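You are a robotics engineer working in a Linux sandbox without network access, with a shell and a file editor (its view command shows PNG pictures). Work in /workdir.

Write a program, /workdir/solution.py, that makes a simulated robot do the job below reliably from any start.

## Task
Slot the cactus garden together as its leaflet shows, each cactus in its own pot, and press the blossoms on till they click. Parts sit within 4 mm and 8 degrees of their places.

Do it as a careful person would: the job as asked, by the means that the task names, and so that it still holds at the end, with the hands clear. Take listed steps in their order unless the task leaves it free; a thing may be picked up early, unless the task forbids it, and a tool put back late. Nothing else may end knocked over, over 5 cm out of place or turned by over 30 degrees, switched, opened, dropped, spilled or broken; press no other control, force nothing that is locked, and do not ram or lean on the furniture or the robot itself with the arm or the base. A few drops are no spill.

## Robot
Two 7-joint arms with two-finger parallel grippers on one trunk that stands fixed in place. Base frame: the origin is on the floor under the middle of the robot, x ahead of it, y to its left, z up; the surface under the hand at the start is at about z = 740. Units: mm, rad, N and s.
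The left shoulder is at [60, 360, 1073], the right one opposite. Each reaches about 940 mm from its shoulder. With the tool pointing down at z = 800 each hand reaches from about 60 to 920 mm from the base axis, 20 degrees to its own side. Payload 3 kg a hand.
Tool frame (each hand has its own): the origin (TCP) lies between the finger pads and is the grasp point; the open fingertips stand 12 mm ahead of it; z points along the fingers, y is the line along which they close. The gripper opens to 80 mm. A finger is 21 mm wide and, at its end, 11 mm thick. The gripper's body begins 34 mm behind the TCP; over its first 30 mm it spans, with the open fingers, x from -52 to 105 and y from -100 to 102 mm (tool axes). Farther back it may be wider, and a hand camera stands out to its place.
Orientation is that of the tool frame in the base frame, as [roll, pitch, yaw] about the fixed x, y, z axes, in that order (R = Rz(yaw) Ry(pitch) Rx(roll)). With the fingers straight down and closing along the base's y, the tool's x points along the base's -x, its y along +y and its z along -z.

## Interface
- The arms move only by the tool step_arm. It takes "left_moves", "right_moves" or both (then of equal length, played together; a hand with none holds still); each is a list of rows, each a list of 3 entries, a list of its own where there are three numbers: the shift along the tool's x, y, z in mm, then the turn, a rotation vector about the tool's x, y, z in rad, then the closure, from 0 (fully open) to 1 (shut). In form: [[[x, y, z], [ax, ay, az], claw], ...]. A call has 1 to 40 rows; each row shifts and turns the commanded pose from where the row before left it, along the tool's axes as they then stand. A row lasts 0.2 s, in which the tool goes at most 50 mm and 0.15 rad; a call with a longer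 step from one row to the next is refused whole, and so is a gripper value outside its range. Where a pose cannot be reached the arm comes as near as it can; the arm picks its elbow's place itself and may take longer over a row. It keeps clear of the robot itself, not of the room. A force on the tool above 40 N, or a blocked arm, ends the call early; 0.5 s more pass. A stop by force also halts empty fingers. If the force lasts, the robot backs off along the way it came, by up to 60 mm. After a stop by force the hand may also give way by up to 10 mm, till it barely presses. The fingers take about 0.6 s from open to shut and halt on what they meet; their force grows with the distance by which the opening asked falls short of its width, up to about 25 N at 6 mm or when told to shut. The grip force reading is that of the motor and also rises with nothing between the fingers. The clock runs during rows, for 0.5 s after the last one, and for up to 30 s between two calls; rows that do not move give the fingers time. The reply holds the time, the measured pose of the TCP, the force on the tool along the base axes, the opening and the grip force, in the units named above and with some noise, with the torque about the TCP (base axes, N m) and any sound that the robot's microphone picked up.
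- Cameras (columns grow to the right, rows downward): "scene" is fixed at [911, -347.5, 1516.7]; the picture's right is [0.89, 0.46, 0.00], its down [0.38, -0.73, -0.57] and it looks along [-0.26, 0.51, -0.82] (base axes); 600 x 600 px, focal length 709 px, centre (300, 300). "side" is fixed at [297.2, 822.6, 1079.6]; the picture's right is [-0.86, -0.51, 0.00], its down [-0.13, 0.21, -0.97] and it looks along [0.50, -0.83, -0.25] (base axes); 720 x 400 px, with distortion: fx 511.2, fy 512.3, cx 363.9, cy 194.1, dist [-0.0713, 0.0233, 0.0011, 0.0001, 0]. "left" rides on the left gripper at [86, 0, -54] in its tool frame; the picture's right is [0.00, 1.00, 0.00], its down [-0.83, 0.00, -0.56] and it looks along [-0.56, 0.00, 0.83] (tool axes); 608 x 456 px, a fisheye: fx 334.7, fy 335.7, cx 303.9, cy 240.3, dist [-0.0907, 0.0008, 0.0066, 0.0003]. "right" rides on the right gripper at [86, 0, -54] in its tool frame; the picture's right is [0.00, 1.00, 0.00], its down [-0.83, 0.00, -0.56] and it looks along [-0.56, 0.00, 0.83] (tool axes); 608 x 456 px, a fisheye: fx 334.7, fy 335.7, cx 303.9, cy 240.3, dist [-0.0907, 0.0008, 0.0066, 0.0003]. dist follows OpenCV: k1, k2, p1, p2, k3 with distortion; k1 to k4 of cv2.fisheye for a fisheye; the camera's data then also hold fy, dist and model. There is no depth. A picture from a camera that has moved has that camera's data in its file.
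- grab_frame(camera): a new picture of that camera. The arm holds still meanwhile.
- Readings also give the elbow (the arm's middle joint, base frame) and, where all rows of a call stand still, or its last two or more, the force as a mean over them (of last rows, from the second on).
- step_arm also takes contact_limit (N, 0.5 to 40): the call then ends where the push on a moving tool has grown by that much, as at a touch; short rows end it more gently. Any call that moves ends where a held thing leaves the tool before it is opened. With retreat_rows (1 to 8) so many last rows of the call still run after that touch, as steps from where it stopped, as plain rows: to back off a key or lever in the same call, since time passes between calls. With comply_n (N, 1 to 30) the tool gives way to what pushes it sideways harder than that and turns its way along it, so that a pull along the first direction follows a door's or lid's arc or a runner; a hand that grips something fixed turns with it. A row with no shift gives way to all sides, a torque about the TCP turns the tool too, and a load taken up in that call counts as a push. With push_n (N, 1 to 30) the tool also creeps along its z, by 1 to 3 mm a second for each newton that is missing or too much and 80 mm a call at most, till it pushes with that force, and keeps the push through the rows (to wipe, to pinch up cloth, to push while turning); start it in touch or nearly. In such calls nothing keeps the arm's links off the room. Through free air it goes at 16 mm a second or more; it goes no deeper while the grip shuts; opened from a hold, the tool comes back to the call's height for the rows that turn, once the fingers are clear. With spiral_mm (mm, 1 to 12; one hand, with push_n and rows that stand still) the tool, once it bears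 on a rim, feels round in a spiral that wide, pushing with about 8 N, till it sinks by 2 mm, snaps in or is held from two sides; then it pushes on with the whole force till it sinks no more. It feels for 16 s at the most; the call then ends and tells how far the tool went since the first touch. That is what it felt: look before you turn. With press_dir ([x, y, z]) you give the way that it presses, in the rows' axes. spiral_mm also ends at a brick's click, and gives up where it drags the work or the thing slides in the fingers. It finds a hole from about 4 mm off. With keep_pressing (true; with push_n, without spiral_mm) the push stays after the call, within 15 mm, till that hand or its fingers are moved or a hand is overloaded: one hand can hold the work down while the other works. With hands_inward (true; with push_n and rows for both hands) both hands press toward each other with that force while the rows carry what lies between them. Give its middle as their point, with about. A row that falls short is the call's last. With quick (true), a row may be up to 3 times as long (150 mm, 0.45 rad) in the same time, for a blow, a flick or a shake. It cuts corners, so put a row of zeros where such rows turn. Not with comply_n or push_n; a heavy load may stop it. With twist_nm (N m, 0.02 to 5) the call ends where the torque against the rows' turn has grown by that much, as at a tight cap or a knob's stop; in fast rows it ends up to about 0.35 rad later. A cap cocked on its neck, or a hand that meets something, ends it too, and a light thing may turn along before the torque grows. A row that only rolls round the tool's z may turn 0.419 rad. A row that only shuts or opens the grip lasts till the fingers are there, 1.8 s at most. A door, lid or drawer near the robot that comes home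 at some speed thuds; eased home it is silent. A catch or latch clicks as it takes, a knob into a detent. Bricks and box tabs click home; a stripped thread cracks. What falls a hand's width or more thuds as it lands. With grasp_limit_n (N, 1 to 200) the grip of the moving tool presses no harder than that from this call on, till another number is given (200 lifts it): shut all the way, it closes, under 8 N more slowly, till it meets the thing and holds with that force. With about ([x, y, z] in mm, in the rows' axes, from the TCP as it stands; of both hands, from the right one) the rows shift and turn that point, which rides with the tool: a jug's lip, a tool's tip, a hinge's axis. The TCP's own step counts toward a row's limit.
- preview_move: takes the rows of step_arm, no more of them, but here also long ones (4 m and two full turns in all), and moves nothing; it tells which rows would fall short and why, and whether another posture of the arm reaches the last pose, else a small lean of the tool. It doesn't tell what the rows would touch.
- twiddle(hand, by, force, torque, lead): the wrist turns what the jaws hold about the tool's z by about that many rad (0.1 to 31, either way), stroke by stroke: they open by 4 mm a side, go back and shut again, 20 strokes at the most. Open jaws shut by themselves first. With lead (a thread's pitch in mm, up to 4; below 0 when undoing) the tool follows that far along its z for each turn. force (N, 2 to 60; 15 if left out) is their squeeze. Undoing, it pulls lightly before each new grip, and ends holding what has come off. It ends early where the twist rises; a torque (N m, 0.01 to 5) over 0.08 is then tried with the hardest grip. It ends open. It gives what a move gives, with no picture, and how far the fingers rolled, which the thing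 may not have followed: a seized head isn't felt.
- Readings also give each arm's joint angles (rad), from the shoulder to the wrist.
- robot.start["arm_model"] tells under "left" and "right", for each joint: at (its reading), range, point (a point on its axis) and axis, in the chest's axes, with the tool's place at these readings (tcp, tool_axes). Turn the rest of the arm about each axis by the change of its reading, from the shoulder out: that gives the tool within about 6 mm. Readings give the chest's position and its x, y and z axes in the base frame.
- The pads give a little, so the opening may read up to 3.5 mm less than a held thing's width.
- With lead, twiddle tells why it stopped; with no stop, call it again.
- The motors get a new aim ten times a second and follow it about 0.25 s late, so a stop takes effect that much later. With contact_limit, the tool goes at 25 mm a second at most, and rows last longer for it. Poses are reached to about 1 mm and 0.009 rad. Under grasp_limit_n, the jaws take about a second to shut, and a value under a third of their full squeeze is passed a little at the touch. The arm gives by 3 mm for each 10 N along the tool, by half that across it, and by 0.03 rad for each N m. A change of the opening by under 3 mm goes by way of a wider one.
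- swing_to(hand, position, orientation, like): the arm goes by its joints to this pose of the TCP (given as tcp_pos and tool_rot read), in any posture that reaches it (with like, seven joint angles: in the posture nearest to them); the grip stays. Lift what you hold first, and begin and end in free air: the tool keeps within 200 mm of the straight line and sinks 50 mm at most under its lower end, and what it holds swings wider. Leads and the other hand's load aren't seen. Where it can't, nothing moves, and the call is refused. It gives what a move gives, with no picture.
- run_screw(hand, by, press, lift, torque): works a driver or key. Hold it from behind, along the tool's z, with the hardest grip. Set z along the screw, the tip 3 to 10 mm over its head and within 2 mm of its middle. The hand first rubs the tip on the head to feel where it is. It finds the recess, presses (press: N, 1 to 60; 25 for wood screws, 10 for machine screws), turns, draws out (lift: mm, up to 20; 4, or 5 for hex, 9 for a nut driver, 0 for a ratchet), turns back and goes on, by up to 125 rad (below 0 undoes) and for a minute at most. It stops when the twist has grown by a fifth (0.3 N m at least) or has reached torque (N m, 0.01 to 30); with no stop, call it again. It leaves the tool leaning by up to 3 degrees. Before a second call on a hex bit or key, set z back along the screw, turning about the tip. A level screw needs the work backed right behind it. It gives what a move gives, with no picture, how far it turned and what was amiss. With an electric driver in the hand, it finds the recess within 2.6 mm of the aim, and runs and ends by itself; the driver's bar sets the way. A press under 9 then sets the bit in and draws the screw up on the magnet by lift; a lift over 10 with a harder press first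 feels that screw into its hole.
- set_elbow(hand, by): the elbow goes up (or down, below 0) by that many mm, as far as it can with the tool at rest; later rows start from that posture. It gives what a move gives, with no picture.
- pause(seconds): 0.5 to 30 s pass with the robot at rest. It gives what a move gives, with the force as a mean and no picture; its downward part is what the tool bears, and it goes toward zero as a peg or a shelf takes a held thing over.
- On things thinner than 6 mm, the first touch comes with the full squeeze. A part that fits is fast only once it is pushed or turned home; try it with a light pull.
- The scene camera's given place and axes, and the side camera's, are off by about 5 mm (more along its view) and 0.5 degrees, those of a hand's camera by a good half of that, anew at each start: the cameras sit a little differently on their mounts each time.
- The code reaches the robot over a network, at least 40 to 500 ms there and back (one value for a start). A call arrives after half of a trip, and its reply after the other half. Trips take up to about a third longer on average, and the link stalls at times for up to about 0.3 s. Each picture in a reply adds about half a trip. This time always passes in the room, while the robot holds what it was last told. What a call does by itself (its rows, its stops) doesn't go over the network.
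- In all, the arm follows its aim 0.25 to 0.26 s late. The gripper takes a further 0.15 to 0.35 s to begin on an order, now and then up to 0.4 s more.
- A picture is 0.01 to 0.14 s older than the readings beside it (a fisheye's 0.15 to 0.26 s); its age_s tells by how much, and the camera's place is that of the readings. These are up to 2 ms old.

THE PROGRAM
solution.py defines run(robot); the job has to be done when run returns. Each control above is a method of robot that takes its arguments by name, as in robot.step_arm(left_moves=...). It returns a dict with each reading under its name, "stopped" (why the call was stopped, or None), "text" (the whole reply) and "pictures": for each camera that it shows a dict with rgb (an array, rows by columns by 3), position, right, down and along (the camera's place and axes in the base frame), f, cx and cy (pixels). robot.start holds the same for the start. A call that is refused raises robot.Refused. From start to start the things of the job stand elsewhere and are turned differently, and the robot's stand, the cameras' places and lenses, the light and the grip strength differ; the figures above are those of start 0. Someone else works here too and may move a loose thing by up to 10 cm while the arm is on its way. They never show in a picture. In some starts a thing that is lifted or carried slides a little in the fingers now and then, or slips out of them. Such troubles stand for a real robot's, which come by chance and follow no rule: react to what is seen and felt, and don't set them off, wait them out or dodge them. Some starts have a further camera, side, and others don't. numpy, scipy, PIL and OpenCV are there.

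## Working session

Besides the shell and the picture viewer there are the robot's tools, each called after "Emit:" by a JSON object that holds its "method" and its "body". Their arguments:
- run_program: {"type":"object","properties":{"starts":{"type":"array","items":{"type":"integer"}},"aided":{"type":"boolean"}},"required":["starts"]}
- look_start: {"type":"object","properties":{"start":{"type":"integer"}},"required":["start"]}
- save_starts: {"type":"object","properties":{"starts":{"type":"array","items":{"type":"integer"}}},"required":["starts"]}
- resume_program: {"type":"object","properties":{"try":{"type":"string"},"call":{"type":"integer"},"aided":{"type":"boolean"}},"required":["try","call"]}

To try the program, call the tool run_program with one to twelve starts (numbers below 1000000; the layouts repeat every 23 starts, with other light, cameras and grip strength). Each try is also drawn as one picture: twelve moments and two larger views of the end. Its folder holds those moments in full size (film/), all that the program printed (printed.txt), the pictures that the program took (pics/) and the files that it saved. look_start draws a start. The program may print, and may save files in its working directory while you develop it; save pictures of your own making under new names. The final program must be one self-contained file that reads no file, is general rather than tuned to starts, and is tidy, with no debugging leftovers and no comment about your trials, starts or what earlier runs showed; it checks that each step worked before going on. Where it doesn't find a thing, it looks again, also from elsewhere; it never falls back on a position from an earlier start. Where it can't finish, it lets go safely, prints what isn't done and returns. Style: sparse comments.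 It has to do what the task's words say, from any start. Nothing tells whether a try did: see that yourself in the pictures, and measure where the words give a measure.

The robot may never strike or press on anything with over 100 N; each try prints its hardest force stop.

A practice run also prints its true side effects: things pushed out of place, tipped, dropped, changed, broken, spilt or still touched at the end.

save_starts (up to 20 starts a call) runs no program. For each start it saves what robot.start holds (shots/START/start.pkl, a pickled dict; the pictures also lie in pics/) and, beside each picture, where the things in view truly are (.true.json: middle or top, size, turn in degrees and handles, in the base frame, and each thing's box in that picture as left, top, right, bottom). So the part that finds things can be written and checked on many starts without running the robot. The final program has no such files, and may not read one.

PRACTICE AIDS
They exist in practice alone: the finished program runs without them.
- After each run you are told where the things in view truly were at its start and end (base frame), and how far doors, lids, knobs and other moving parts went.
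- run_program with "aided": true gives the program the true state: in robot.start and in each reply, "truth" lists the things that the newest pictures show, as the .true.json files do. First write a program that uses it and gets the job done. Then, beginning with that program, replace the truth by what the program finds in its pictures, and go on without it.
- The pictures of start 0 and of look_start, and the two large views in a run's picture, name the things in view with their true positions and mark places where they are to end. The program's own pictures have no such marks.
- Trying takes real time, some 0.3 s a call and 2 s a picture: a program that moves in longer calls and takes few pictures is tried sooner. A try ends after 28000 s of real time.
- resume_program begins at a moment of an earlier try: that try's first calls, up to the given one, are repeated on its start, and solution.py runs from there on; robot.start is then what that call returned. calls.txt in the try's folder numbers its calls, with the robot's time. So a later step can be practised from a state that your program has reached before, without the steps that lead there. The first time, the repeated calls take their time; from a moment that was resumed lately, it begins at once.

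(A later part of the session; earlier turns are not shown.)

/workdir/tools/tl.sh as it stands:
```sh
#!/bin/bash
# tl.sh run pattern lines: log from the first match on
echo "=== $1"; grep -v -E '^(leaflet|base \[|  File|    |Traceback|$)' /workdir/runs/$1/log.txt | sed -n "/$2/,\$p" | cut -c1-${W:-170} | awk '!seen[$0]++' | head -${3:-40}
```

```bash
cd /workdir && sed -n 262,282p src/h_work.py; cat exp/dbg.py exp/e6.py exp/e7.py; cat tools/dev.py tools/offline.py
```

```text
            raise Trouble("the %s did not come free" % part.name)
        arm.move(raised(arm.pose, 25), 20)
        self.check_turn(arm)

    def check_turn(self, arm):
        """A pot or blossom may have turned as the fingers closed on it."""
        part = arm.held
        if part.shape.guise:
            places, before = [part.pose @ turn("z", f * part.shape.guise) for f in np.linspace(-0.53, 0.53, 9)], part.pose
            sigma = np.r_[np.array([0.16, 0.16, 0.06]) * part.shape.height, np.radians([2, 2, 6])]
            results = self.try_places([self.picture(arm)], part, places, sigma)
            arm.hold(part, max(results, key=lambda r: r[0] * (1 - min(gap(before, r[1])[1], 10) / 60))[1])
            log(" in hand", arm.width, between(before, part.pose) * DEG, np.array([r[0] for r in results[:5]]))

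    def meetings(self, giver, taker, grasp):
        """Poses of the giving hand, over the table, at which the other can come at the part; the best first."""
        space, base, rated = self.space(), self.things["base"].pose, []
        across = inv(giver.pose) @ giver.held.pose @ grasp
        for i, rotation in enumerate(Rotation.random(1500, random_state=0).as_matrix()):
            T = shift(base[0, 3] - 70, base[1, 3] * (i % 2), self.table + (220, 260, 300)[i % 3])
            T[:3, :3] = rotation
import pickle, time, os, traceback
np.set_printoptions(precision=2, suppress=True, linewidth=200)
DEG = np.r_[1, 1, 1, 57.3, 57.3, 57.3]
CALLS = [0]
def log(*a):
    with open('log.txt', 'a') as f: print(file=f, *[round(float(x), 2) if isinstance(x, (float, np.floating)) else np.array(x, float) if isinstance(x, tuple) else x for x in a])
TRUE = {'base': 'garden base', 'fence': 'picket fence', 'sign': 'yellow sign'}
def true_name(n):
    if n.startswith(('broad', 'pegged')) and 'rack' not in n: return n + ' cactus half'
    if n.startswith('blossom'): return 'pink blossom'
    return TRUE.get(n, n)
def compare(cell, truth, names=None):
    if not truth: return
    out = []
    for t in cell.scene:
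        c = [x for x in truth if x['name'] == true_name(t.name)]
        if not c or names and t.name not in names: continue
        h = t.shape.boxes[:, 1, 2].max()
        p = act(t.pose, np.array([0, 0, h / 2]))
        if leaning(t.pose) > 5:
            x = min(c, key=lambda x: np.linalg.norm(p - x['centre']))
            out.append('%s %s lean %.0f true %s at %s' % (t.name, np.round(p - x['centre'], 1), leaning(t.pose), x['tilt'], x['centre'])); continue
        x = min(c, key=lambda x: np.linalg.norm(p - x['centre']))
        m = 60 if 'blossom' in t.name else 180
        out.append('%s %s %.1f%s' % (t.name, np.round(p - x['centre'], 1), (heading(t.pose) - x['yaw'] - 90 + m / 2) % m - m / 2, ' tilt %d' % x['tilt'] if x['tilt'] else ''))
    log('; '.join(out))
_shapes = {}
def shape_for(n):
    n = 'leaflet' if 'leaflet' in n else 'blossom' if 'blossom' in n else n
    if n not in _shapes:
        _shapes[n] = (board_shape() if n == 'base' else neighbour_shape() if n == 'other kit' else leaflet_shape() if n == 'leaflet' else block_shape(36, 230, 16) if n == 'fence block'
            else block_shape(210, 80, 22) if n == 'broad rack' else block_shape(170, 116, 22) if n == 'pegged rack'
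            else plate_shape(n, 'white', 10) if n == 'fence' else plate_shape(n, 'yellow', 10) if n == 'sign' else blossom_shape() if n == 'blossom'
            else pot_shape(n.split()[0]) if n.endswith('pot') else plate_shape(n, n.split()[1], 24))
    return _shapes[n]
def link_state(l): return (l.pose, l.mean, l.sigma)
def link_from(s):
    l = Link(s[1], s[2]); l.pose = s[0]; return l
def state_of(cell):
    key = {id(t): n for n, t in cell.things.items()}
    key.update({id(a): a.side for a in cell.arms})
    return dict(things={n: (link_state(t.link), key.get(id(t.carrier))) for n, t in cell.things.items()},
                flags={n: (t.origin, t.aim, t.missing, t.strayed, t.clicked) for n, t in cell.things.items()},
                arms=[dict(link=link_state(a.link), slip=link_state(a.slip), mount=link_state(a.mount), opening=a.opening, held=key.get(id(a.held)),
                           reply={k: v for k, v in a.reply.items() if k != 'pictures'}) for a in cell.arms],
                table=cell.table, wall=cell.wall, call=CALLS[0])
def restore(cell, s):
    cell.things = {n: Thing('leaflet' if 'leaflet' in n else n, shape_for(n)) for n in s['things']}
    by = dict(cell.things, left=cell.arms[0], right=cell.arms[1])
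    for n, (l, c) in s['things'].items():
        cell.things[n].link, cell.things[n].carrier = link_from(l), by.get(c)
    for n, fl in s.get('flags', {}).items():
        t = cell.things[n]; t.origin, t.aim, t.missing, t.strayed, t.clicked = fl
    for a, d in zip(cell.arms, s['arms']):
        a.link, a.slip, a.mount, a.opening, a.held, a.reply = link_from(d['link']), link_from(d['slip']), link_from(d['mount']), d['opening'], by.get(d['held']), d['reply']
    cell.table, cell.wall = s['table'], s['wall']
def mark(cell, name, plan=None):
    s = state_of(cell); s['name'] = name
    if plan: s['plan'] = dict(arm=plan.arm.side, grasp=plan.grasp, width=plan.width, seat=plan.seat, ending=plan.ending, stop=plan.job.depth == 0)
    pickle.dump(s, open('mark_%04d.pkl' % CALLS[0], 'wb'))
    log('#%d %s t=%.0f cpu=%.0f' % (CALLS[0], name, max(a.reply['t'] for a in cell.arms), time.process_time()))
def keep(cell, pictures):
    s = state_of(cell)
    s['pics'] = [dict(data={k: v for k, v in p.data.items()}, hand=link_state(p.chain[0]), now=any(p.chain[0] is a.link for a in cell.arms), arm=int(p.chain[1] is cell.arms[1].mount), hands=p.hands) for p in pictures]
    pickle.dump(s, open('fit_%04d.pkl' % CALLS[0], 'wb'))
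class Counted:
    def __init__(s, robot, start=None):
        s.robot, s.Refused, s.start, s.last, s.truth = robot, robot.Refused, start or robot.start, None, robot.start.get('truth')
        s.seen = {}
        pickle.dump(s.start, open('start.pkl', 'wb'))
    def __getattr__(s, name):
        def call(**k):
            CALLS[0] += 1
            s.last = r = getattr(s.robot, name)(**k)
            s.truth = r.get('truth') or s.truth
            for t in r.get('truth') or []:
                key = t['name']
                if key == 'pink blossom':
                    known = s.seen.setdefault(key, [])
                    if not any(np.linalg.norm(np.array(o['centre']) - t['centre']) < 3 for o in known):
                        known.append(t)
                        with open('moves.txt', 'a') as f: f.write('%d %s %s yaw %s tilt %s\n' % (CALLS[0], key, t['centre'], t['yaw'], t['tilt']))
                    continue
                old = s.seen.get(key)
                if old is None or np.linalg.norm(np.array(old['centre']) - t['centre']) > 3 or abs(old['tilt'] - t['tilt']) > 5:
                    s.seen[key] = t
                    with open('moves.txt', 'a') as f: f.write('%d %s %s yaw %s tilt %s%s\n' % (CALLS[0], key, t['centre'], t['yaw'], t['tilt'], '' if old else ' FIRST'))
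            for a in getattr(s, 'cell', None).arms if s.__dict__.get('cell') else ():
                c = [t for t in r.get('truth') or [] if a.held and t['name'] == true_name(a.held.name)]
                if c and a.side + '_tcp_pos' in r:
                    T = shift(*r[a.side + '_tcp_pos']); T[:3, :3] = Rotation.from_euler('xyz', r[a.side + '_tool_rot']).as_matrix()
                    p = min((act(inv(T), np.array(t['centre'])) for t in c), key=np.linalg.norm)
                    old = s.seen.get('hand' + a.side)
                    if old and old[0] is a.slip and np.linalg.norm(p - old[1]) > 3: log('  TRUE SLIDE', CALLS[0], a.held.name, p - old[1], r[a.side + '_gripper_width'])
                    if not old or old[0] is not a.slip or np.linalg.norm(p - old[1]) > 3: s.seen['hand' + a.side] = (a.slip, p)
            with open('replies.txt', 'a') as f:
                rows = k.get('left_moves') or k.get('right_moves') or []
                f.write('%d %s %s n=%d %s\n   %s\n' % (CALLS[0], name, 'L' if 'left_moves' in k else 'R' if 'right_moves' in k else '', len(rows), {a: b for a, b in k.items() if 'moves' not in a}, r['text'].replace('\n', ' | ')))
            return r
        return call
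def resumed(robot, folder, call, cls=None):
    start = pickle.load(open('/workdir/runs/%s/start.pkl' % folder, 'rb'))
    cell = (cls or Builder)(Counted(robot, start))
    f = '/workdir/runs/%s/mark_%04d.pkl' % (folder, call)
    s = pickle.load(open(f if os.path.exists(f) else f.replace('mark_', 'fit_'), 'rb'))
    restore(cell, s); CALLS[0] = call
    return cell, s
def plan_from(cell, job, s):
    p = s['plan']
    return Plan(0, job, cell.arms[p['arm'] == 'right'], p['grasp'], p['width'], p['seat'], p['ending'])
def describe(p, c):
    if p is None: return 'NONE'
    job = p.job
    T = job.host.pose @ p.seat @ p.ending @ p.grasp; sp = c.space(job.part)
    r0 = min(sp.hand_room(raised(job.part.pose @ p.grasp, h), p.width + SPARE) for h in (0, 12, 25, 45)); r1 = min(sp.hand_room(raised(T, h), release_opening(p)) for h in (0, 12, 25, 45))
    return '%s w%d t%d y%d e%d/%d r%d,%d s%d,%d c%.0f' % (p.arm.side[0], p.width, np.degrees(np.arccos(-T[2, 2])), heading(T @ DOWN), gap(p.ending, np.eye(4))[1], p.ending[2, 3], r0, r1, p.arm.slack(job.part.pose @ p.grasp), p.arm.slack(T), p.cost) + (' SLIDE %s' % (inv(job.host.pose) @ job.part.pose - job.seat)[:2, 3].round().astype(int).__neg__() if not p.width else ' @%s/%d' % (job.seat[:2, 3].astype(int), heading(job.seat)) if job.depth == 0 else '')
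def sound(arm):
    return ' '.join(l for l in arm.reply['text'].split('\n') if not l.startswith(('left', 'right', 'chest', 't:', 'stopped', 'truth')))[:200]
def DEBUG_APART(arm, target):
    import gc
    cell = [o for o in gc.get_objects() if isinstance(o, Cell)][0]
    a, b, o = arm.angles, arm.joints.posture(target), cell.other(arm).spheres()
    return np.array([apart(arm.joints.spheres(a + f * (b - a)), o) for f in np.linspace(0, 1, 6)]).round(), np.degrees(b).round()
_run, _Builder = run, Builder
def run(robot):
    import resource
    global Builder
    robot = Counted(robot)
    class Builder(_Builder):
        def survey(self):
            robot.cell = self
            keep(self, super().survey())
            compare(self, robot.start.get('truth'))
            mark(self, 'surveyed')
        def place(self, plan):
            arm, part = plan.arm, plan.job.part
            kind = [k for k in TODO if k in part.name]
            if kind:
                TODO.remove(kind[0])
                f = RNG.uniform(0.25, 0.9); goal = self.aim(plan, plan.entry + 25)
                T = arm.pose.copy() if f < 0.5 else goal.copy()
                T[:3, 3] = (1 - f) * arm.pose[:3, 3] + f * goal[:3, 3] + RNG.normal(size=3) * 10
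                T[2, 3] = max(arm.pose[2, 3], goal[2, 3]) + RNG.uniform(0, 25)
                while self.space().room(raised(T @ inv(arm.pose) @ part.pose, -10), part.shape.boxes) < 12 or self.space().hand_room(T, 80) < 15: T = raised(T, 10)
                ok = self.travel(arm, T)
                log('INJECT', part.name, ok, T[:3, 3])
                arm.opening = min(80, arm.width + 10)
                robot.step_arm(**arm.rows([arm.pose] * 5))
                arm.grip(0)
            super().place(plan)
    RNG = np.random.default_rng(int(abs(robot.start['left_tcp_pos'][0] * robot.start['right_tcp_pos'][1]) * 10) + SEED)
    TODO = list(DROPS(RNG))
    try:
        _run(robot)
    except Exception as e:
        log(traceback.format_exc()); print('FAILED', repr(e)[:200])
    print('calls', CALLS[0], 'rss', resource.getrusage(0).ru_maxrss // 1000, 'cpu', round(time.process_time()))
SEED = 0
def DROPS(rng): return []
SEED = 0
def DROPS(rng): return [str(k) for k in rng.choice(['pot', 'broad', 'pegged', 'blossom', 'sign', 'fence', 'broad', 'pegged', 'blossom'], 2, replace=False)]
import sys, json, glob, pickle, time
sys.path.insert(0,'/workdir/tools')
import numpy as np, cv2
np.set_printoptions(precision=2, suppress=True, linewidth=200)
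for f in sorted(glob.glob('/workdir/src/*.py')):
    exec(compile(open(f).read(), f, 'exec'))
from mont import mont
import cam as camtool
from truth import truth
def cam_pose(d):
    T=np.eye(4); T[:3,:4]=np.column_stack([d['right'],d['down'],d['along'],d['position']])
    u,_,v=np.linalg.svd(T[:3,:3]); T[:3,:3]=u@v
    return T
def overlay(pic, things, scene, scale=3, crop=None, gain=1.5, reach=3):
    im=np.clip(pic.data['rgb'][:,:,::-1].astype(np.float32)*gain,0,255).astype(np.uint8)
    im=cv2.resize(im,None,fx=scale,fy=scale,interpolation=cv2.INTER_CUBIC)
    alluv=[]
    for s in sightings([pic],things,scene,reach):
        f,v=s.match(np.zeros(s.count),1.0)
        alluv.append(s.uv)
        for uv,val in zip(s.uv,v):
            c=(0,255,0) if val>0.35 else (0,255,255) if val>0.12 else (0,0,255)
            cv2.circle(im,tuple(np.rint(((uv+0.5)*scale-0.5)*16).astype(int)),16 if scale>1.5 else 8,c,-1,cv2.LINE_AA,4)
    if crop=='auto' and alluv:
        a=np.vstack(alluv); crop=(max(0,int(a[:,0].min())-15),max(0,int(a[:,1].min())-15),int(a[:,0].max())+15,int(a[:,1].max())+15)
    if crop and crop!='auto': im=im[int(crop[1]*scale):int(crop[3]*scale),int(crop[0]*scale):int(crop[2]*scale)]
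    return im
exec(open('/workdir/exp/dbg.py').read())
class Fake:
    Refused=Exception
    def __init__(s,f):
        s.start=pickle.load(open(f,'rb')); s.start.setdefault('arm_model',pickle.load(open('/workdir/runs/017_start0/start.pkl','rb'))['arm_model'])
def load_fit(folder, call):
    c=Builder(Fake(f'/workdir/runs/{folder}/start.pkl'))
    s=pickle.load(open(f'/workdir/runs/{folder}/fit_{call:04d}.pkl','rb')); restore(c,s)
    pics=[Picture(p['data'],[c.arms[p['arm']].link if p['now'] else link_from(p['hand']),c.arms[p['arm']].mount],c.arms[p['arm']].white,[(T, b if len(b) < 13 else np.delete(b, 4, 0)) for T, b in p['hands']]) for p in s['pics']]
    return c,pics
def load_mark(folder, call):
    c=Builder(Fake(f'/workdir/runs/{folder}/start.pkl'))
    s=pickle.load(open(f'/workdir/runs/{folder}/mark_{call:04d}.pkl','rb')); restore(c,s)
    return c,s
exec(open('/workdir/tools/dev.py').read())
def fake_cell(n, cls=None):
    c=(cls or Builder)(Fake(f'/workdir/shots/{n}/start.pkl')); T={}
    for t in truth(n): T.setdefault(t['name'],[]).append(t)
    def P(t):
        lean=t['tilt']
        return shift(*t['centre'])@turn('z',t['yaw']+90)@turn('y',lean if 'pegged tall' in t['name'] else 0)@shift(z=-t['size'][2]/2)
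    for name in ['base','fence','sign']+[k+' '+x for k in ('broad','pegged') for x in CACTI]+[x+' pot' for x in POCKETS]:
        if true_name(name) in T: c.things[name]=Thing(name,shape_for(name),P(T[true_name(name)][0]))
        else: print('missing',name)
    sh=blossom_shape()
    for i,t in enumerate(T['pink blossom']): c.things['blossom %d'%i]=Thing('blossom %d'%i,sh,P(t)@turn('z',-90))
    c.things['fence block']=Thing('fence block',shape_for('fence block'),c.things['fence'].pose@shift(z=-6))
    c.things['broad rack']=Thing('broad rack',shape_for('broad rack'),c.things['broad paddle'].pose@shift(-25,0,-4))
    c.things['pegged rack']=Thing('pegged rack',shape_for('pegged rack'),c.things['pegged paddle'].pose@turn('z',-90)@shift(-50,0,-4))
    pics=[c.picture(a,c.robot.start['pictures'][a.side]) for a in c.arms]
    c.find_leaflets(pics,c.things['base'])
    if n!=10:
        y=c.things['leaflet'].pose[1,3]; y=min((-15,35,85,135),key=lambda a:abs(a-y))
        c.things.setdefault('other leaflet',Thing('leaflet',leaflet_shape())); c.things.setdefault('other kit',Thing('other kit',neighbour_shape()))
        for i,k in enumerate(('leaflet','other leaflet')): c.things[k].put(shift(851,y-640*i,744)@turn('y',-60))
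        c.wall=shift(1046,0,744); c.things['other kit'].put(shift(851,y-640,740))
    return c
```

```bash
cd /workdir && tools/tl.sh 032_start25 INJECT 45; tools/tl.sh 032_start27 INJECT 40
```

```text
=== 032_start25
INJECT fence True [671.13 -15.37 854.58]
  TRUE SLIDE 174 fence [ 0.79  1.26 24.29] 14.2
refused it found no way there; nothing moved right [ 600.91 -121.21  928.34] [ 424.   -424.44 1012.59] [339. 278. 218. 159. 107.  63.] [-23.  13.  -3. 133. -32.  10.  44.
  wide fence [1.   0.72 1.47 3.06 3.07] [-1.16 -0.09 23.1  -0.2  -0.01  0.3 ]
  agree [0.55 0.56]
 slip [ 0.03  0.17 22.8  -0.11  0.04  0.1 ] off [-0.24  0.68 12.09  0.22 -0.18 -0.2 ] True
  agree [0.58 0.53]
 slip [ 0.11  0.18 23.05  0.13 -0.22  0.02] off [-0.65 -0.94 18.08  1.67  0.33  0.22] True
#188 hover fence t=378 cpu=109
 insert [0. 0.] 10.07 True 
  TRUE SLIDE 191 fence [-3.03  0.31  0.98] 4.1
 insert [0.6 0. ] 10.47 True 
 insert [-0.6 -0. ] 9.57 True 
  TRUE SLIDE 193 fence [ 1.96 -1.64 -1.65] 4.1
 insert [-1.2 -0. ] 8.77 True 
 insert [-1.8 -0. ] 8.77 True 
 insert [-2.3 -0. ] 9.38 True 
 insert [-1.5 -0. ] 10.48 True 
 insert [-0.9 -0. ] 9.67 True 
 insert [-0.3 -0. ] 9.58 True 
 insert [0.3 0. ] 9.87 True 
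 insert [0.9 0. ] 9.87 True 
 insert [1.3 0. ] 8.96 True 
 insert [1.8 0. ] 8.96 True 
 insert [2.3 0. ] 9.36 True 
  TRUE SLIDE 204 fence [-1.85  1.78  2.04] 4.1
refused it found no way there; nothing moved right [ 601.89 -122.63  923.83] [ 582.74 -136.71  893.01] [90. 83. 77. 71. 67. 63.] [-24.  14.  -2. 133. -34.  10.  46.]
  agree [0.58 0.58]
 slip [ 0.14 -0.02  0.44  0.1  -2.03  0.03] off [ 0.54 -0.43 25.24 -0.06  0.11 -0.26] True
  agree [0.57 0.54]
 slip [ 0.12  0.02 -0.07 -0.05 -1.93 -0.02] off [ 0.46  0.59 18.81  2.35 -0.25  0.1 ] True
#214 hover fence t=421 cpu=112
 insert [0. 0.] 0.98 True 
  agree [0.58]
 placed [-0.25 -0.61  0.08  0.1   0.44  0.13]
#220 fence done t=429 cpu=113
blue pot l w53 t15 y179 e13/5 r2,3 s55,49 c32 
  agree [0.61]
  agree [0.66]
 pick [0.57 0.66 0.61 0.21 0.07 0.28] [0.61, 0.65]
 width 51.4 53.0 [-0.6  0.1 -0.6]
 in hand 51.4 [ 0.09  0.11 -2.17 -0.21  0.6   0.1 ] [0.63 0.63 0.63 0.28 0.28]
blue pot l w52 t14 y179 e13/5 r30,4 s59,48 c11 HELD
  agree [0.57 0.49]
 slip [ 0.23 -0.17 -0.43 -0.45  0.1  -0.48] off [ -1.96   0.61  36.87 -12.43   0.24   0.32] True
=== 032_start27
INJECT pegged tall True [ 717.16 -120.61 1022.21]
  TRUE SLIDE 384 pegged tall [-69.51 -48.55 233.13] 14.5
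TROUBLE the pegged tall has slipped out of the hand
#385 trouble t=784 cpu=150
  look for pegged tall None [0.44 0.29 0.27 0.27 0.27 0.24] [ 731.32 -186.21  760.1 ] 102
  closer [0.47 0.29 0.29 0.29 0.27] [ 730.48 -186.7   756.96] 99
pegged tall [ 3.2 -0.5  4.9] lean 99 true 90 at [785.0, -166.0, 742.0]
pegged tall NONE 
#409 pegged tall done t=831 cpu=157
pegged paddle r w5 t0 y1 e0/24 r5,6 s57,56 c7 
  agree [0.39]
  agree [0.67]
 pick [ 0.68 -0.35 -0.19 -0.1   0.01 -0.36] [0.36, 0.65]
 width 4.9 5.0 [ 0.9  0.6 -0.4]
pegged paddle r w5 t0 y-178 e0/24 r30,6 s57,49 c4 HELD
  agree [0.58 0.46]
 slip [-0.62  0.11  0.37  0.04  0.02 -0.27] off [ -0.69  -0.28 123.03  -0.02   0.04   0.32] True
  agree [0.55 0.46]
 slip [-1.01  0.12  0.25  0.02  0.08 -0.29] off [  0.13   0.77 102.47  -0.03   0.05   0.32] True
#432 hover pegged paddle t=879 cpu=162
 insert [0. 0.] -4.22 False 
  agree [0.49]
 placed [-0.39  0.4  -0.02 -0.19  0.08  0.08]
#438 pegged paddle done t=892 cpu=164
pegged round r w5 t0 y0 e0/24 r19,4 s49,28 c6 
  agree [0.37]
  agree [0.61]
 pick [-1.64 -0.06 -0.39  0.15  0.71  0.24] [0.33, 0.59]
 width 4.7 5.0 [ 0.4  0.4 -0.1]
pegged round r w5 t0 y0 e0/24 r30,4 s49,28 c5 HELD
  agree [0.58 0.55]
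 slip [-0.23  0.07  0.75 -0.02  0.32 -0.11] off [ -0.01  -0.75 114.34   0.58   0.08   0.01] True
  agree [0.52 0.55]
 slip [-0.39  0.05  0.79  0.03  0.3  -0.06] off [ 0.88 -0.49 94.52  0.01 -0.16 -0.09] True
#464 hover pegged round t=944 cpu=170
 insert [0. 0.] -3.38 False 
  agree [0.46]
 placed [-0.09  0.22 -0.09 -0.02 -0.04  0.01]
#470 pegged round done t=954 cpu=171
  relay r w67 t1 y19 e0/0 r1,1 s16,16 c51 @[  25 -163]/-161 | l w5 t0 y1 e0/24 r-120,6 s0,37 c5
```

```bash
cd /workdir && ls runs/032_start27 | grep -v -E '^(fit|mark)_' ; ls runs/032_start27/film; grep -n -A25 'relay r w67' runs/032_start27/log.txt | cut -c1-200 | head -50
```

```text
calls.txt
film
film.png
log.txt
moves.txt
pics
printed.txt
replies.txt
solution.py
start.pkl
00_0s.png
01_26s.png
02_90s.png
03_121s.png
04_173s.png
05_224s.png
06_332s.png
07_416s.png
08_520s.png
09_647s.png
10_888s.png
11_1014s.png
236:  relay r w67 t1 y19 e0/0 r1,1 s16,16 c51 @[  25 -163]/-161 | l w5 t0 y1 e0/24 r-120,6 s0,37 c5
237-  wide pegged tall [1.   1.87] [-9.85 -4.14 -1.39 -1.73  7.64 -0.92]
238-  agree [0.46]
239-  agree [0.47]
240- pick [-13.97  -2.24  -1.82  -0.83  10.08  -0.98] [0.45, 0.49]
241- short by [-0.61 -0.77 33.93] 
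242-TROUBLE the fingers met something at the pegged tall
243-#481 trouble t=978 cpu=176
244-pegged tall NONE 
245-base [-1.  -0.8  0.7] 0.2; pegged tall [-0.3 -0.1  2.3] lean 89 true 90 at [785.0, -166.0, 742.0]
246-#486 pegged tall done t=986 cpu=179
247-pegged tall NONE 
248-base [-1.  -0.8  0.7] 0.2; pegged tall [-0.3 -0.1  2.3] lean 89 true 90 at [785.0, -166.0, 742.0]
249-#486 pegged tall done t=986 cpu=182
250-pegged tall NONE 
251-base [-1.  -0.8  0.7] 0.2; pegged tall [-0.3 -0.1  2.3] lean 89 true 90 at [785.0, -166.0, 742.0]
252-#486 pegged tall done t=986 cpu=185
253-pegged tall NONE 
254-base [-1.  -0.8  0.7] 0.2; pegged tall [-0.3 -0.1  2.3] lean 89 true 90 at [785.0, -166.0, 742.0]
255-#486 pegged tall done t=986 cpu=188
256-pegged tall NONE 
257-base [-1.  -0.8  0.7] 0.2; pegged tall [-0.3 -0.1  2.3] lean 89 true 90 at [785.0, -166.0, 742.0]
258-#486 pegged tall done t=986 cpu=191
259-pegged tall NONE 
260-base [-1.  -0.8  0.7] 0.2; pegged tall [-0.3 -0.1  2.3] lean 89 true 90 at [785.0, -166.0, 742.0]
261-#486 pegged tall done t=986 cpu=194
```

```bash
cd /workdir && cat src/c_vision.py
```

```text
# ---------------------------------------------------------------- finding things in pictures


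def spread(mm, degrees):
    return np.r_[np.ones(3) * mm, np.radians(np.ones(3) * degrees)]


class Link:
    """An uncertain pose: the estimate, and the prior's mean and deviation along its own axes."""

    def __init__(self, pose, sigma):
        self.set(pose, sigma)

    def set(self, pose, sigma=None):
        self.pose, self.mean = pose.copy(), pose.copy()
        if sigma is not None:
            self.sigma = sigma


def compose(chain):
    T = np.eye(4)
    for link in chain:
        T = T @ link.pose
    return T


class Thing:
    def __init__(self, name, shape, pose=None):
        self.name, self.shape, self.carrier = name, shape, None
        self.origin = self.aim = None  # where it was picked up, and where it's being taken
        self.missing = self.strayed = self.clicked = False
        self.link = Link(np.eye(4) if pose is None else pose, spread(3, 3))

    @property
    def chain(self):
        return (self.carrier.chain if self.carrier else []) + [self.link]

    @property
    def pose(self):
        return compose(self.chain)

    def put(self, pose, sigma=None, carrier=None):
        """Sets the pose in the room; from now on the thing rides on the carrier, a hand or a thing."""
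        self.carrier = carrier
        self.link.set(inv(compose(carrier.chain)) @ pose if carrier else pose, sigma)


def ancestors(thing):
    return [thing] + (ancestors(thing.carrier) if isinstance(thing.carrier, Thing) else [])


def white_point(rgb):
    """Chroma and brightness of the grey things that fill most of a picture."""
    pixels = rgb[::3, ::3].reshape(-1, 3).astype(float)
    pixels = pixels[(pixels.min(1) > 50) & (pixels.max(1) < 245)]
    logs = np.log(pixels + 4)
    chroma, centre = logs[:, (0, 2)] - logs[:, 1:2], np.zeros(2)
    for radius in np.repeat([0.25, 0.15, 0.1, 0.07, 0.05], 4):
        near = np.linalg.norm(chroma - centre, axis=1) < radius
        centre = chroma[near].mean(0)
    return centre, np.median(pixels[near].mean(1))


class Picture:
    def __init__(self, data, chain, white, hands):
        self.chain, self.hands, self.data = chain, hands, data
        self.rgb = cv2.GaussianBlur(data["rgb"].astype(np.float32), (0, 0), 0.6)
        logs = np.log(self.rgb + 4)
        self.chroma = logs[..., (0, 2)] - logs[..., 1:2] - white[0].astype(np.float32)
        self.light = np.log((self.rgb.max(2) + self.rgb.mean(2) + 2) / (2 * np.float32(white[1])))
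        self.maps = {}

    @property
    def pose(self):
        return compose(self.chain)

    def without(self, things):
        """A copy in which the things have lost their colour."""
        blank = copy.copy(self)
        blank.chroma, blank.maps = self.chroma.copy(), {}
        for thing in things:
            uv, seen = self.project(act(inv(self.pose) @ thing.pose, thing.shape.hull))
            if seen.any():
                cv2.fillConvexPoly(blank.chroma, cv2.convexHull(uv[seen].astype(np.int32)), (0, 0))
        return blank

    def likeness(self, colour):
        """How much each pixel is like the colour, from 0 to 255."""
        if colour not in self.maps:
            red, blue, dim, bright = list(COLOURS.values())[colour]
            centre = np.float32([red, blue])
            size = np.linalg.norm(centre)
            off = self.chroma - centre
            along = off @ unit(centre)
            across = (off ** 2).sum(2) - along ** 2
            along = np.where(along > 0, along / (0.06 + 0.5 * size), along / (0.05 + 0.25 * size))
            beyond = np.maximum(0, np.maximum(np.log(dim) - self.light, self.light - np.log(bright)))
            cost = along ** 2 + across / (0.05 + 0.13 * size) ** 2 + (beyond / 0.15) ** 2
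            self.maps[colour] = np.rint(255 * np.exp(-cost / 2)).astype(np.uint8)
        return self.maps[colour]

    def project(self, points):
        """Pixels of points in the camera's frame, and which of them are in the picture."""
        d, (k1, k2, k3, k4) = self.data, map(float, self.data["dist"])
        r = np.hypot(points[..., 0], points[..., 1]) + 1e-9
        angle = np.arctan2(r, points[..., 2])
        a = np.minimum(angle, 1.4) ** 2
        scale = angle * (1 + a * (k1 + a * (k2 + a * (k3 + a * k4)))) / r
        u, v = points[..., 0] * scale * d["f"] + d["cx"], points[..., 1] * scale * d["fy"] + d["cy"]
        rows, columns = self.light.shape
        return np.stack([u, v], -1), (angle < 1.02) & (u > 4) & (v > 4) & (u < columns - 5) & (v < rows - 5)


def hidden(eye, points, hands, things, own=None):
    """Which world points lie behind a hand or one of the things, seen from the eye."""
    blocked = np.zeros(len(points), bool)
    solids = [(pose, boxes, None) for pose, boxes in hands]
    for pose, boxes, thing in solids + [(t.pose, t.shape.boxes, t) for t in things]:
        flat = thing is not None and thing.shape.mask is not None
        if thing is not None and thing is own and not flat:
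            continue
        back = inv(pose)
        start = act(back, points)
        rays = act(back, eye) - start + 1e-9
        margin = np.array([-1.5, 1.5] if thing is None else [0, 0])[:, None, None]
        cuts = (boxes[:, :, None] + margin - start) / rays
        near, far = cuts.min(1).max(-1), cuts.max(1).min(-1)
        near = np.maximum(near, 0.6 / np.linalg.norm(rays, axis=1))
        hit = ((near < far) & (far < 1)).any(0)
        if flat and hit.any():
            along = np.linspace(near[0, hit], far[0, hit], 12)[..., None]
            depth = thing.shape.covers(start[hit] + along * rays[hit])
            hit[hit] = (depth > (0.5 if thing is own else -0.7)).any(0)
        blocked |= hit
    return blocked


def sample(image, uv):
    uv = uv.astype(np.float32)
    return cv2.remap(image, uv[..., 0], uv[..., 1], cv2.INTER_LINEAR, borderMode=cv2.BORDER_REPLICATE)


def colour_match(pictures, shape, poses, most=200):
    """How well the pictures show the shape's colours, for each of many poses."""
    total, count = np.zeros(len(poses)), np.zeros(len(poses))
    stride = len(shape.skin) // most + 1
    skin = shape.skin[np.random.default_rng(0).permutation(len(shape.skin))[::stride]].astype(np.float32)
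    for picture in pictures:
        local = (inv(picture.pose) @ poses).astype(np.float32)
        turned = local[:, :3, :3].transpose(0, 2, 1)
        points = skin[:, :3] @ turned + local[:, None, :3, 3]
        towards = unit((turned @ -local[:, :3, 3:])[..., 0])
        uv, seen = picture.project(points)
        weight = seen * np.clip(3 * towards @ skin[:, 3:6].T - 0.3, 0, 1) * skin[:, 7] * stride
        for colour in np.unique(skin[:, 6]):
            of = skin[:, 6] == colour
            total += (sample(picture.likeness(int(colour)), uv[:, of]) * weight[:, of]).sum(1) / 255
        count += weight.clip(0).sum(1)
    return total / (count + 0.3)


def brighter(pictures, inside, outside, poses):
    """How much brighter the inside points look than their partners, for each of many poses."""
    total, count = np.zeros(len(poses)), np.zeros(len(poses))
    for picture in pictures:
        local = inv(picture.pose) @ poses
        (a, seen), (b, _) = (picture.project(points @ local[:, :3, :3].transpose(0, 2, 1) + local[:, None, :3, 3])
                             for points in (inside, outside))
        total += (seen * np.clip(sample(picture.light, a) - sample(picture.light, b), -0.3, 0.3)).sum(1)
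        count += seen.sum(1)
    return total / (count + len(inside) / 2) / 0.3


def taken(things, shape, poses):
    """For each of many poses, whether the shape's middle would lie in one of the things."""
    inside, middles = np.zeros(len(poses), bool), poses[:, :3] @ (0, 0, shape.height / 2, 1)
    for thing in things:
        local, boxes = act(inv(thing.pose), middles)[:, None], thing.shape.boxes
        inside |= ((local > boxes[:, 0] - (4, 4, 0)) & (local < boxes[:, 1] + (4, 4, 0))).all(2).any(1)
    return inside


def scattered(centre, extent):
    """Random places and headings round the centre."""
    count = int(np.clip(np.prod(extent) / 3, 3000, 24000))
    places = np.random.default_rng(0).uniform(-1, 1, (count, 3)) * (*extent, np.pi)
    T = np.tile(np.eye(4), (count, 1, 1))
    T[:, :3, :3] = Rotation.from_euler("z", places[:, 2:]).as_matrix()
    T[:, :2, 3] = places[:, :2]
    return centre @ T


def tumbled(shape, poses):
    """The poses, some of them leaning, set down where they are or on something low that stands there."""
    rng, poses, count = np.random.default_rng(1), poses.copy(), len(poses)
    lean = rng.normal(0, 0.3, (count, 3)) * (rng.random((count, 1)) < 0.4)
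    poses[:, :3, :3] = Rotation.from_rotvec(lean).as_matrix() @ poses[:, :3, :3]
    corners = np.vstack([lattice(*box.T) for box in shape.boxes])
    poses[:, 2, 3] += rng.choice((0, 0, 0, 16, 22, 38), count) - (poses[:, 2, :3] @ corners.T).min(1)
    return poses


def search(pictures, shape, poses, others, keep, tilting):
    """Leads many poses to the few free ones at which the shape best matches the colours."""
    rng, middle = np.random.default_rng(0), shift(z=shape.height / 2)
    score = colour_match(pictures, shape, poses, 30)
    for count, brood, mm, rad in ((6 * keep, 60, 9, 0.3), (3 * keep, 60, 4, 0.12), (2 * keep, 60, 2, 0.05), (keep, 1, 0, 0)):
        chosen, score, poses = [], score - taken(others, shape, poses), poses @ middle
        marks = np.c_[poses[:, :3, 3], poses[:, :3, 2] * 30 * tilting]
        for i in np.argsort(-score)[:2000]:
            if len(chosen) < count and (np.linalg.norm(marks[chosen] - marks[i], axis=1) > 22).all():
                chosen.append(i)
        poses = np.repeat(poses[chosen], brood, 0)
        noise = rng.normal(size=(len(poses), 6)) * (mm, mm, tilting * mm / 2, tilting * rad / 2, tilting * rad / 2, rad)
        noise[::brood] = 0
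        poses[:, :3, 3] += noise[:, :3]
        poses[:, :3, :3] = Rotation.from_rotvec(noise[:, 3:]).as_matrix() @ poses[:, :3, :3]
        poses = poses @ inv(middle)
        score = colour_match(pictures, shape, poses)
    return list(zip(poses, score))


class Sighting:
    """A thing's predicted edges in one picture, and the picture's edges beside each of them."""

    def __init__(self, picture, thing, scene, reach):
        self.picture, self.thing = picture, thing
        edges = thing.shape.edges
        camera = picture.pose
        local = inv(camera) @ thing.pose
        points = act(local, edges[:, :3])
        facing = -(edges[:, 6:12].reshape(-1, 2, 3) @ local[:3, :3].T * unit(points)[:, None]).sum(-1)
        uv, seen = picture.project(points)
        slope = np.stack([picture.project(points + 0.01 * e)[0] - uv for e in np.eye(3)], -1) / 0.01
        tangent = np.einsum("nij,nj->ni", slope, edges[:, 3:6] @ local[:3, :3].T)
        length = np.linalg.norm(tangent, axis=1)
        hole = edges[:, 13] == COLOUR["hole"]
        outline = (facing.max(1) > 0) & (facing.min(1) < 0)
        seen &= np.where(edges[:, 14], outline, np.where(hole, facing[:, 0], facing.max(1)) > 0.08) & (length > 0.4)
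        seen[seen] = ~hidden(camera[:3, 3], act(camera, points[seen]), picture.hands, scene, thing)
        self.count = seen.sum()
        if not self.count:
            return
        self.edges, self.uv, facing, hole = edges[seen], uv[seen], facing[seen], hole[seen]
        tangent = unit(tangent[seen])
        self.normal = tangent[:, ::-1] * (1, -1)
        self.points = act(camera, points[seen])
        self.gradient = np.einsum("ni,nij->nj", self.normal, slope[seen]) @ camera[:3, :3].T
        self.weight = np.minimum(1, length[seen] * thing.shape.step / 4)

        offsets = np.arange(-reach - 2, reach + 2.1, 0.5)
        line = self.uv[:, None] + offsets[:, None] * self.normal[:, None]
        profile = sum(sample(picture.rgb, line + k * tangent[:, None]) for k in (-1, 0, 1)) / 3
        change = profile[:, 4:-2] - profile[:, 2:-4]
        strength = np.linalg.norm(change, axis=2)
        before, here, after = strength[:, :-2], strength[:, 1:-1], strength[:, 2:]
        contrast = here / (profile[:, 4:-4].mean(2) + 25)
        self.offsets = offsets[4:-4]
        self.found = self.offsets + 0.25 * (after - before) / np.maximum(2 * here - before - after, 1e-6)
        cue, cues = np.zeros(here.shape), np.zeros((self.count, 1))
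        for side, part in ((0, slice(7, -1)), (1, slice(1, -7))):
            for colour in np.unique(self.edges[:, 12 + side]).astype(int):
                of = (self.edges[:, 12 + side] == colour) & (facing[:, side] > 0.15)
                if colour < COLOUR["hole"] and of.any():
                    cue[of] += sample(picture.likeness(colour), line[of][:, part]) / 255
                    cues[of] += 1
        cue = np.where(cues > 0, cue / np.maximum(cues, 1), 0.5)
        darker = np.where(hole[:, None] & (change[:, 1:-1].sum(2) < 0), 0.05, 1)
        peak = (here >= before) & (here > after)
        self.merit = peak * contrast ** 2 / (contrast ** 2 + 0.07 ** 2) * (0.25 + 0.75 * cue) * darker

    def jacobian(self, link):
        J = np.zeros((self.count, 6))
        for sign, chain in ((1, self.thing.chain), (-1, self.picture.chain)):
            if link in chain:
                frame = compose(chain[:chain.index(link) + 1])
                g = self.gradient @ frame[:3, :3]
                J += sign * np.c_[g, np.cross(act(inv(frame), self.points), g)]
        return J

    def match(self, expected, tolerance):
        value = self.merit * np.exp(-0.5 * np.minimum(((self.found - expected[:, None]) / tolerance) ** 2, 60))
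        best = np.arange(self.count), value.argmax(1)
        return np.where(value[best] > 0, self.found[best], expected), value[best]


def sightings(pictures, things, scene, reach):
    found = [Sighting(p, t, scene, reach) for p in pictures for t in things]
    return [s for s in found if s.count >= 4]


def align(pictures, things, scene, link, sigma, reach=14):
    """Coarse search for one link's pose, within about twice sigma."""
    seen = sightings(pictures, things, scene, reach)
    if not seen:
        return
    J = np.vstack([s.jacobian(link) for s in seen])
    merit = np.vstack([s.merit * s.weight[:, None] for s in seen]).astype(np.float32)
    keep = slice(None, None, len(J) // 500 + 1)
    J, merit = J[keep], merit[keep]
    rng = np.random.default_rng(0)
    tries = rng.normal(size=(3000, 6)) * sigma
    tries[0] = 0
    for blur, stride in ((3.5, 0.3), (2.5, 0.15), (2.0, 0.07), (1.5, 0.0)):
        kernel = np.exp(-0.5 * (np.arange(-8, 9) / blur) ** 2)
        padded = np.pad(merit, ((0, 0), (9, 9)))
        table = np.max([np.roll(padded, k - 8, 1) * w for k, w in enumerate(kernel)], 0)
        cells = np.rint((tries @ J.T + reach) * 2 + 9).clip(0, table.shape[1] - 1).astype(int)
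        score = table[np.arange(len(J)), cells].mean(1) - 0.002 * ((tries / sigma) ** 2).sum(1)
        best = tries[np.argsort(-score)[:30]]
        tries = np.vstack([best, np.repeat(best, 40, 0) + rng.normal(size=(1200, 6)) * sigma * stride])
    link.pose = link.pose @ twist(best[0])


def refine(pictures, things, scene, links, reaches=(5, 3, 2)):
    """Least-squares fit of the links to the pictures' edges."""
    sigma = np.concatenate([link.sigma for link in links])
    for reach in reaches:
        seen = sightings(pictures, things, scene, reach)
        rows = [np.hstack([s.jacobian(link) for link in links]) for s in seen]
        prior = np.concatenate([between(link.pose, link.mean) for link in links])
        step = np.zeros(len(prior))
        for tolerance in np.geomspace(reach / 2, max(0.7, reach / 4), 4):
            stiffness = 1 / (sigma ** 2 + (prior - step) ** 2 / 4)  # a prior that's far off counts less
            H, b = np.diag(stiffness), stiffness * prior
            for s, J in zip(seen, rows):
                found, value = s.match(J @ step, tolerance)
                weighted = J.T * (s.weight * value)
                H += weighted @ J
                b = b + weighted @ found
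            step = np.linalg.solve(H, b)
        for link, d in zip(links, step.reshape(-1, 6)):
            link.pose = link.pose @ twist(d)


def agreement(pictures, things, scene, unseen=0.0):
    """The share of the things' visible edges that the pictures bear out."""
    seen = sightings(pictures, things, scene, 2)
    borne_out = sum(s.weight @ s.match(np.zeros(s.count), 1.0)[1] for s in seen)
    return (borne_out + 5 * unseen) / (sum(s.weight.sum() for s in seen) + 5)


def colour_shown(pictures, thing, scene):
    """How much of the thing's own colour the pictures show where it would be in view."""
    skin, shown = thing.shape.skin, 0
    skin = skin[(skin[:, 7] > 0) & (skin[:, 6] == COLOUR.get(thing.shape.colour))]
    points, normals = act(thing.pose, skin[:, :3]), skin[:, 3:6] @ thing.pose[:3, :3].T
    for picture in pictures if len(skin) else ():
        eye = picture.pose[:3, 3]
        uv, seen = picture.project(act(inv(picture.pose), points))
        facing = np.sqrt((unit(eye - points) * normals).sum(1).clip(0))
        seen &= ~hidden(eye, points, picture.hands, scene, thing)
        shown += (seen * facing * (sample(picture.likeness(int(skin[0, 6])), uv[None]) / 255 - 0.15)).mean()
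    return max(shown, 0)


def line_up(pictures, things, scene, link, wide, leaps=()):
    """Fits the link near its prior and, if that fits clearly better, after a leap or up to twice wide from there."""
    pose, mean, results = link.pose, link.mean, []
    for leap in [None, np.eye(4), *leaps]:
        link.pose, link.mean = pose, mean
        if leap is not None:
            link.pose = leap @ pose
            align(pictures, things, scene, link, wide, 30)
            link.set(link.pose)
        align(pictures, things, scene, link, link.sigma * 0.7)
        refine(pictures, things, scene, [link], (4, 2))
        colour = np.sqrt(0.02 + sum(colour_shown(pictures, thing, scene) for thing in things))
        results.append((agreement(pictures, things, scene) * colour * (0.8 if results else 1), link.pose, link.mean))
    best = max(results, key=lambda r: r[0])
    if best is not results[0]: log("  wide", things[0].name, np.array([r[0] for r in results]) / results[0][0], between(pose, best[1]) * DEG)
    _, link.pose, link.mean = best
```

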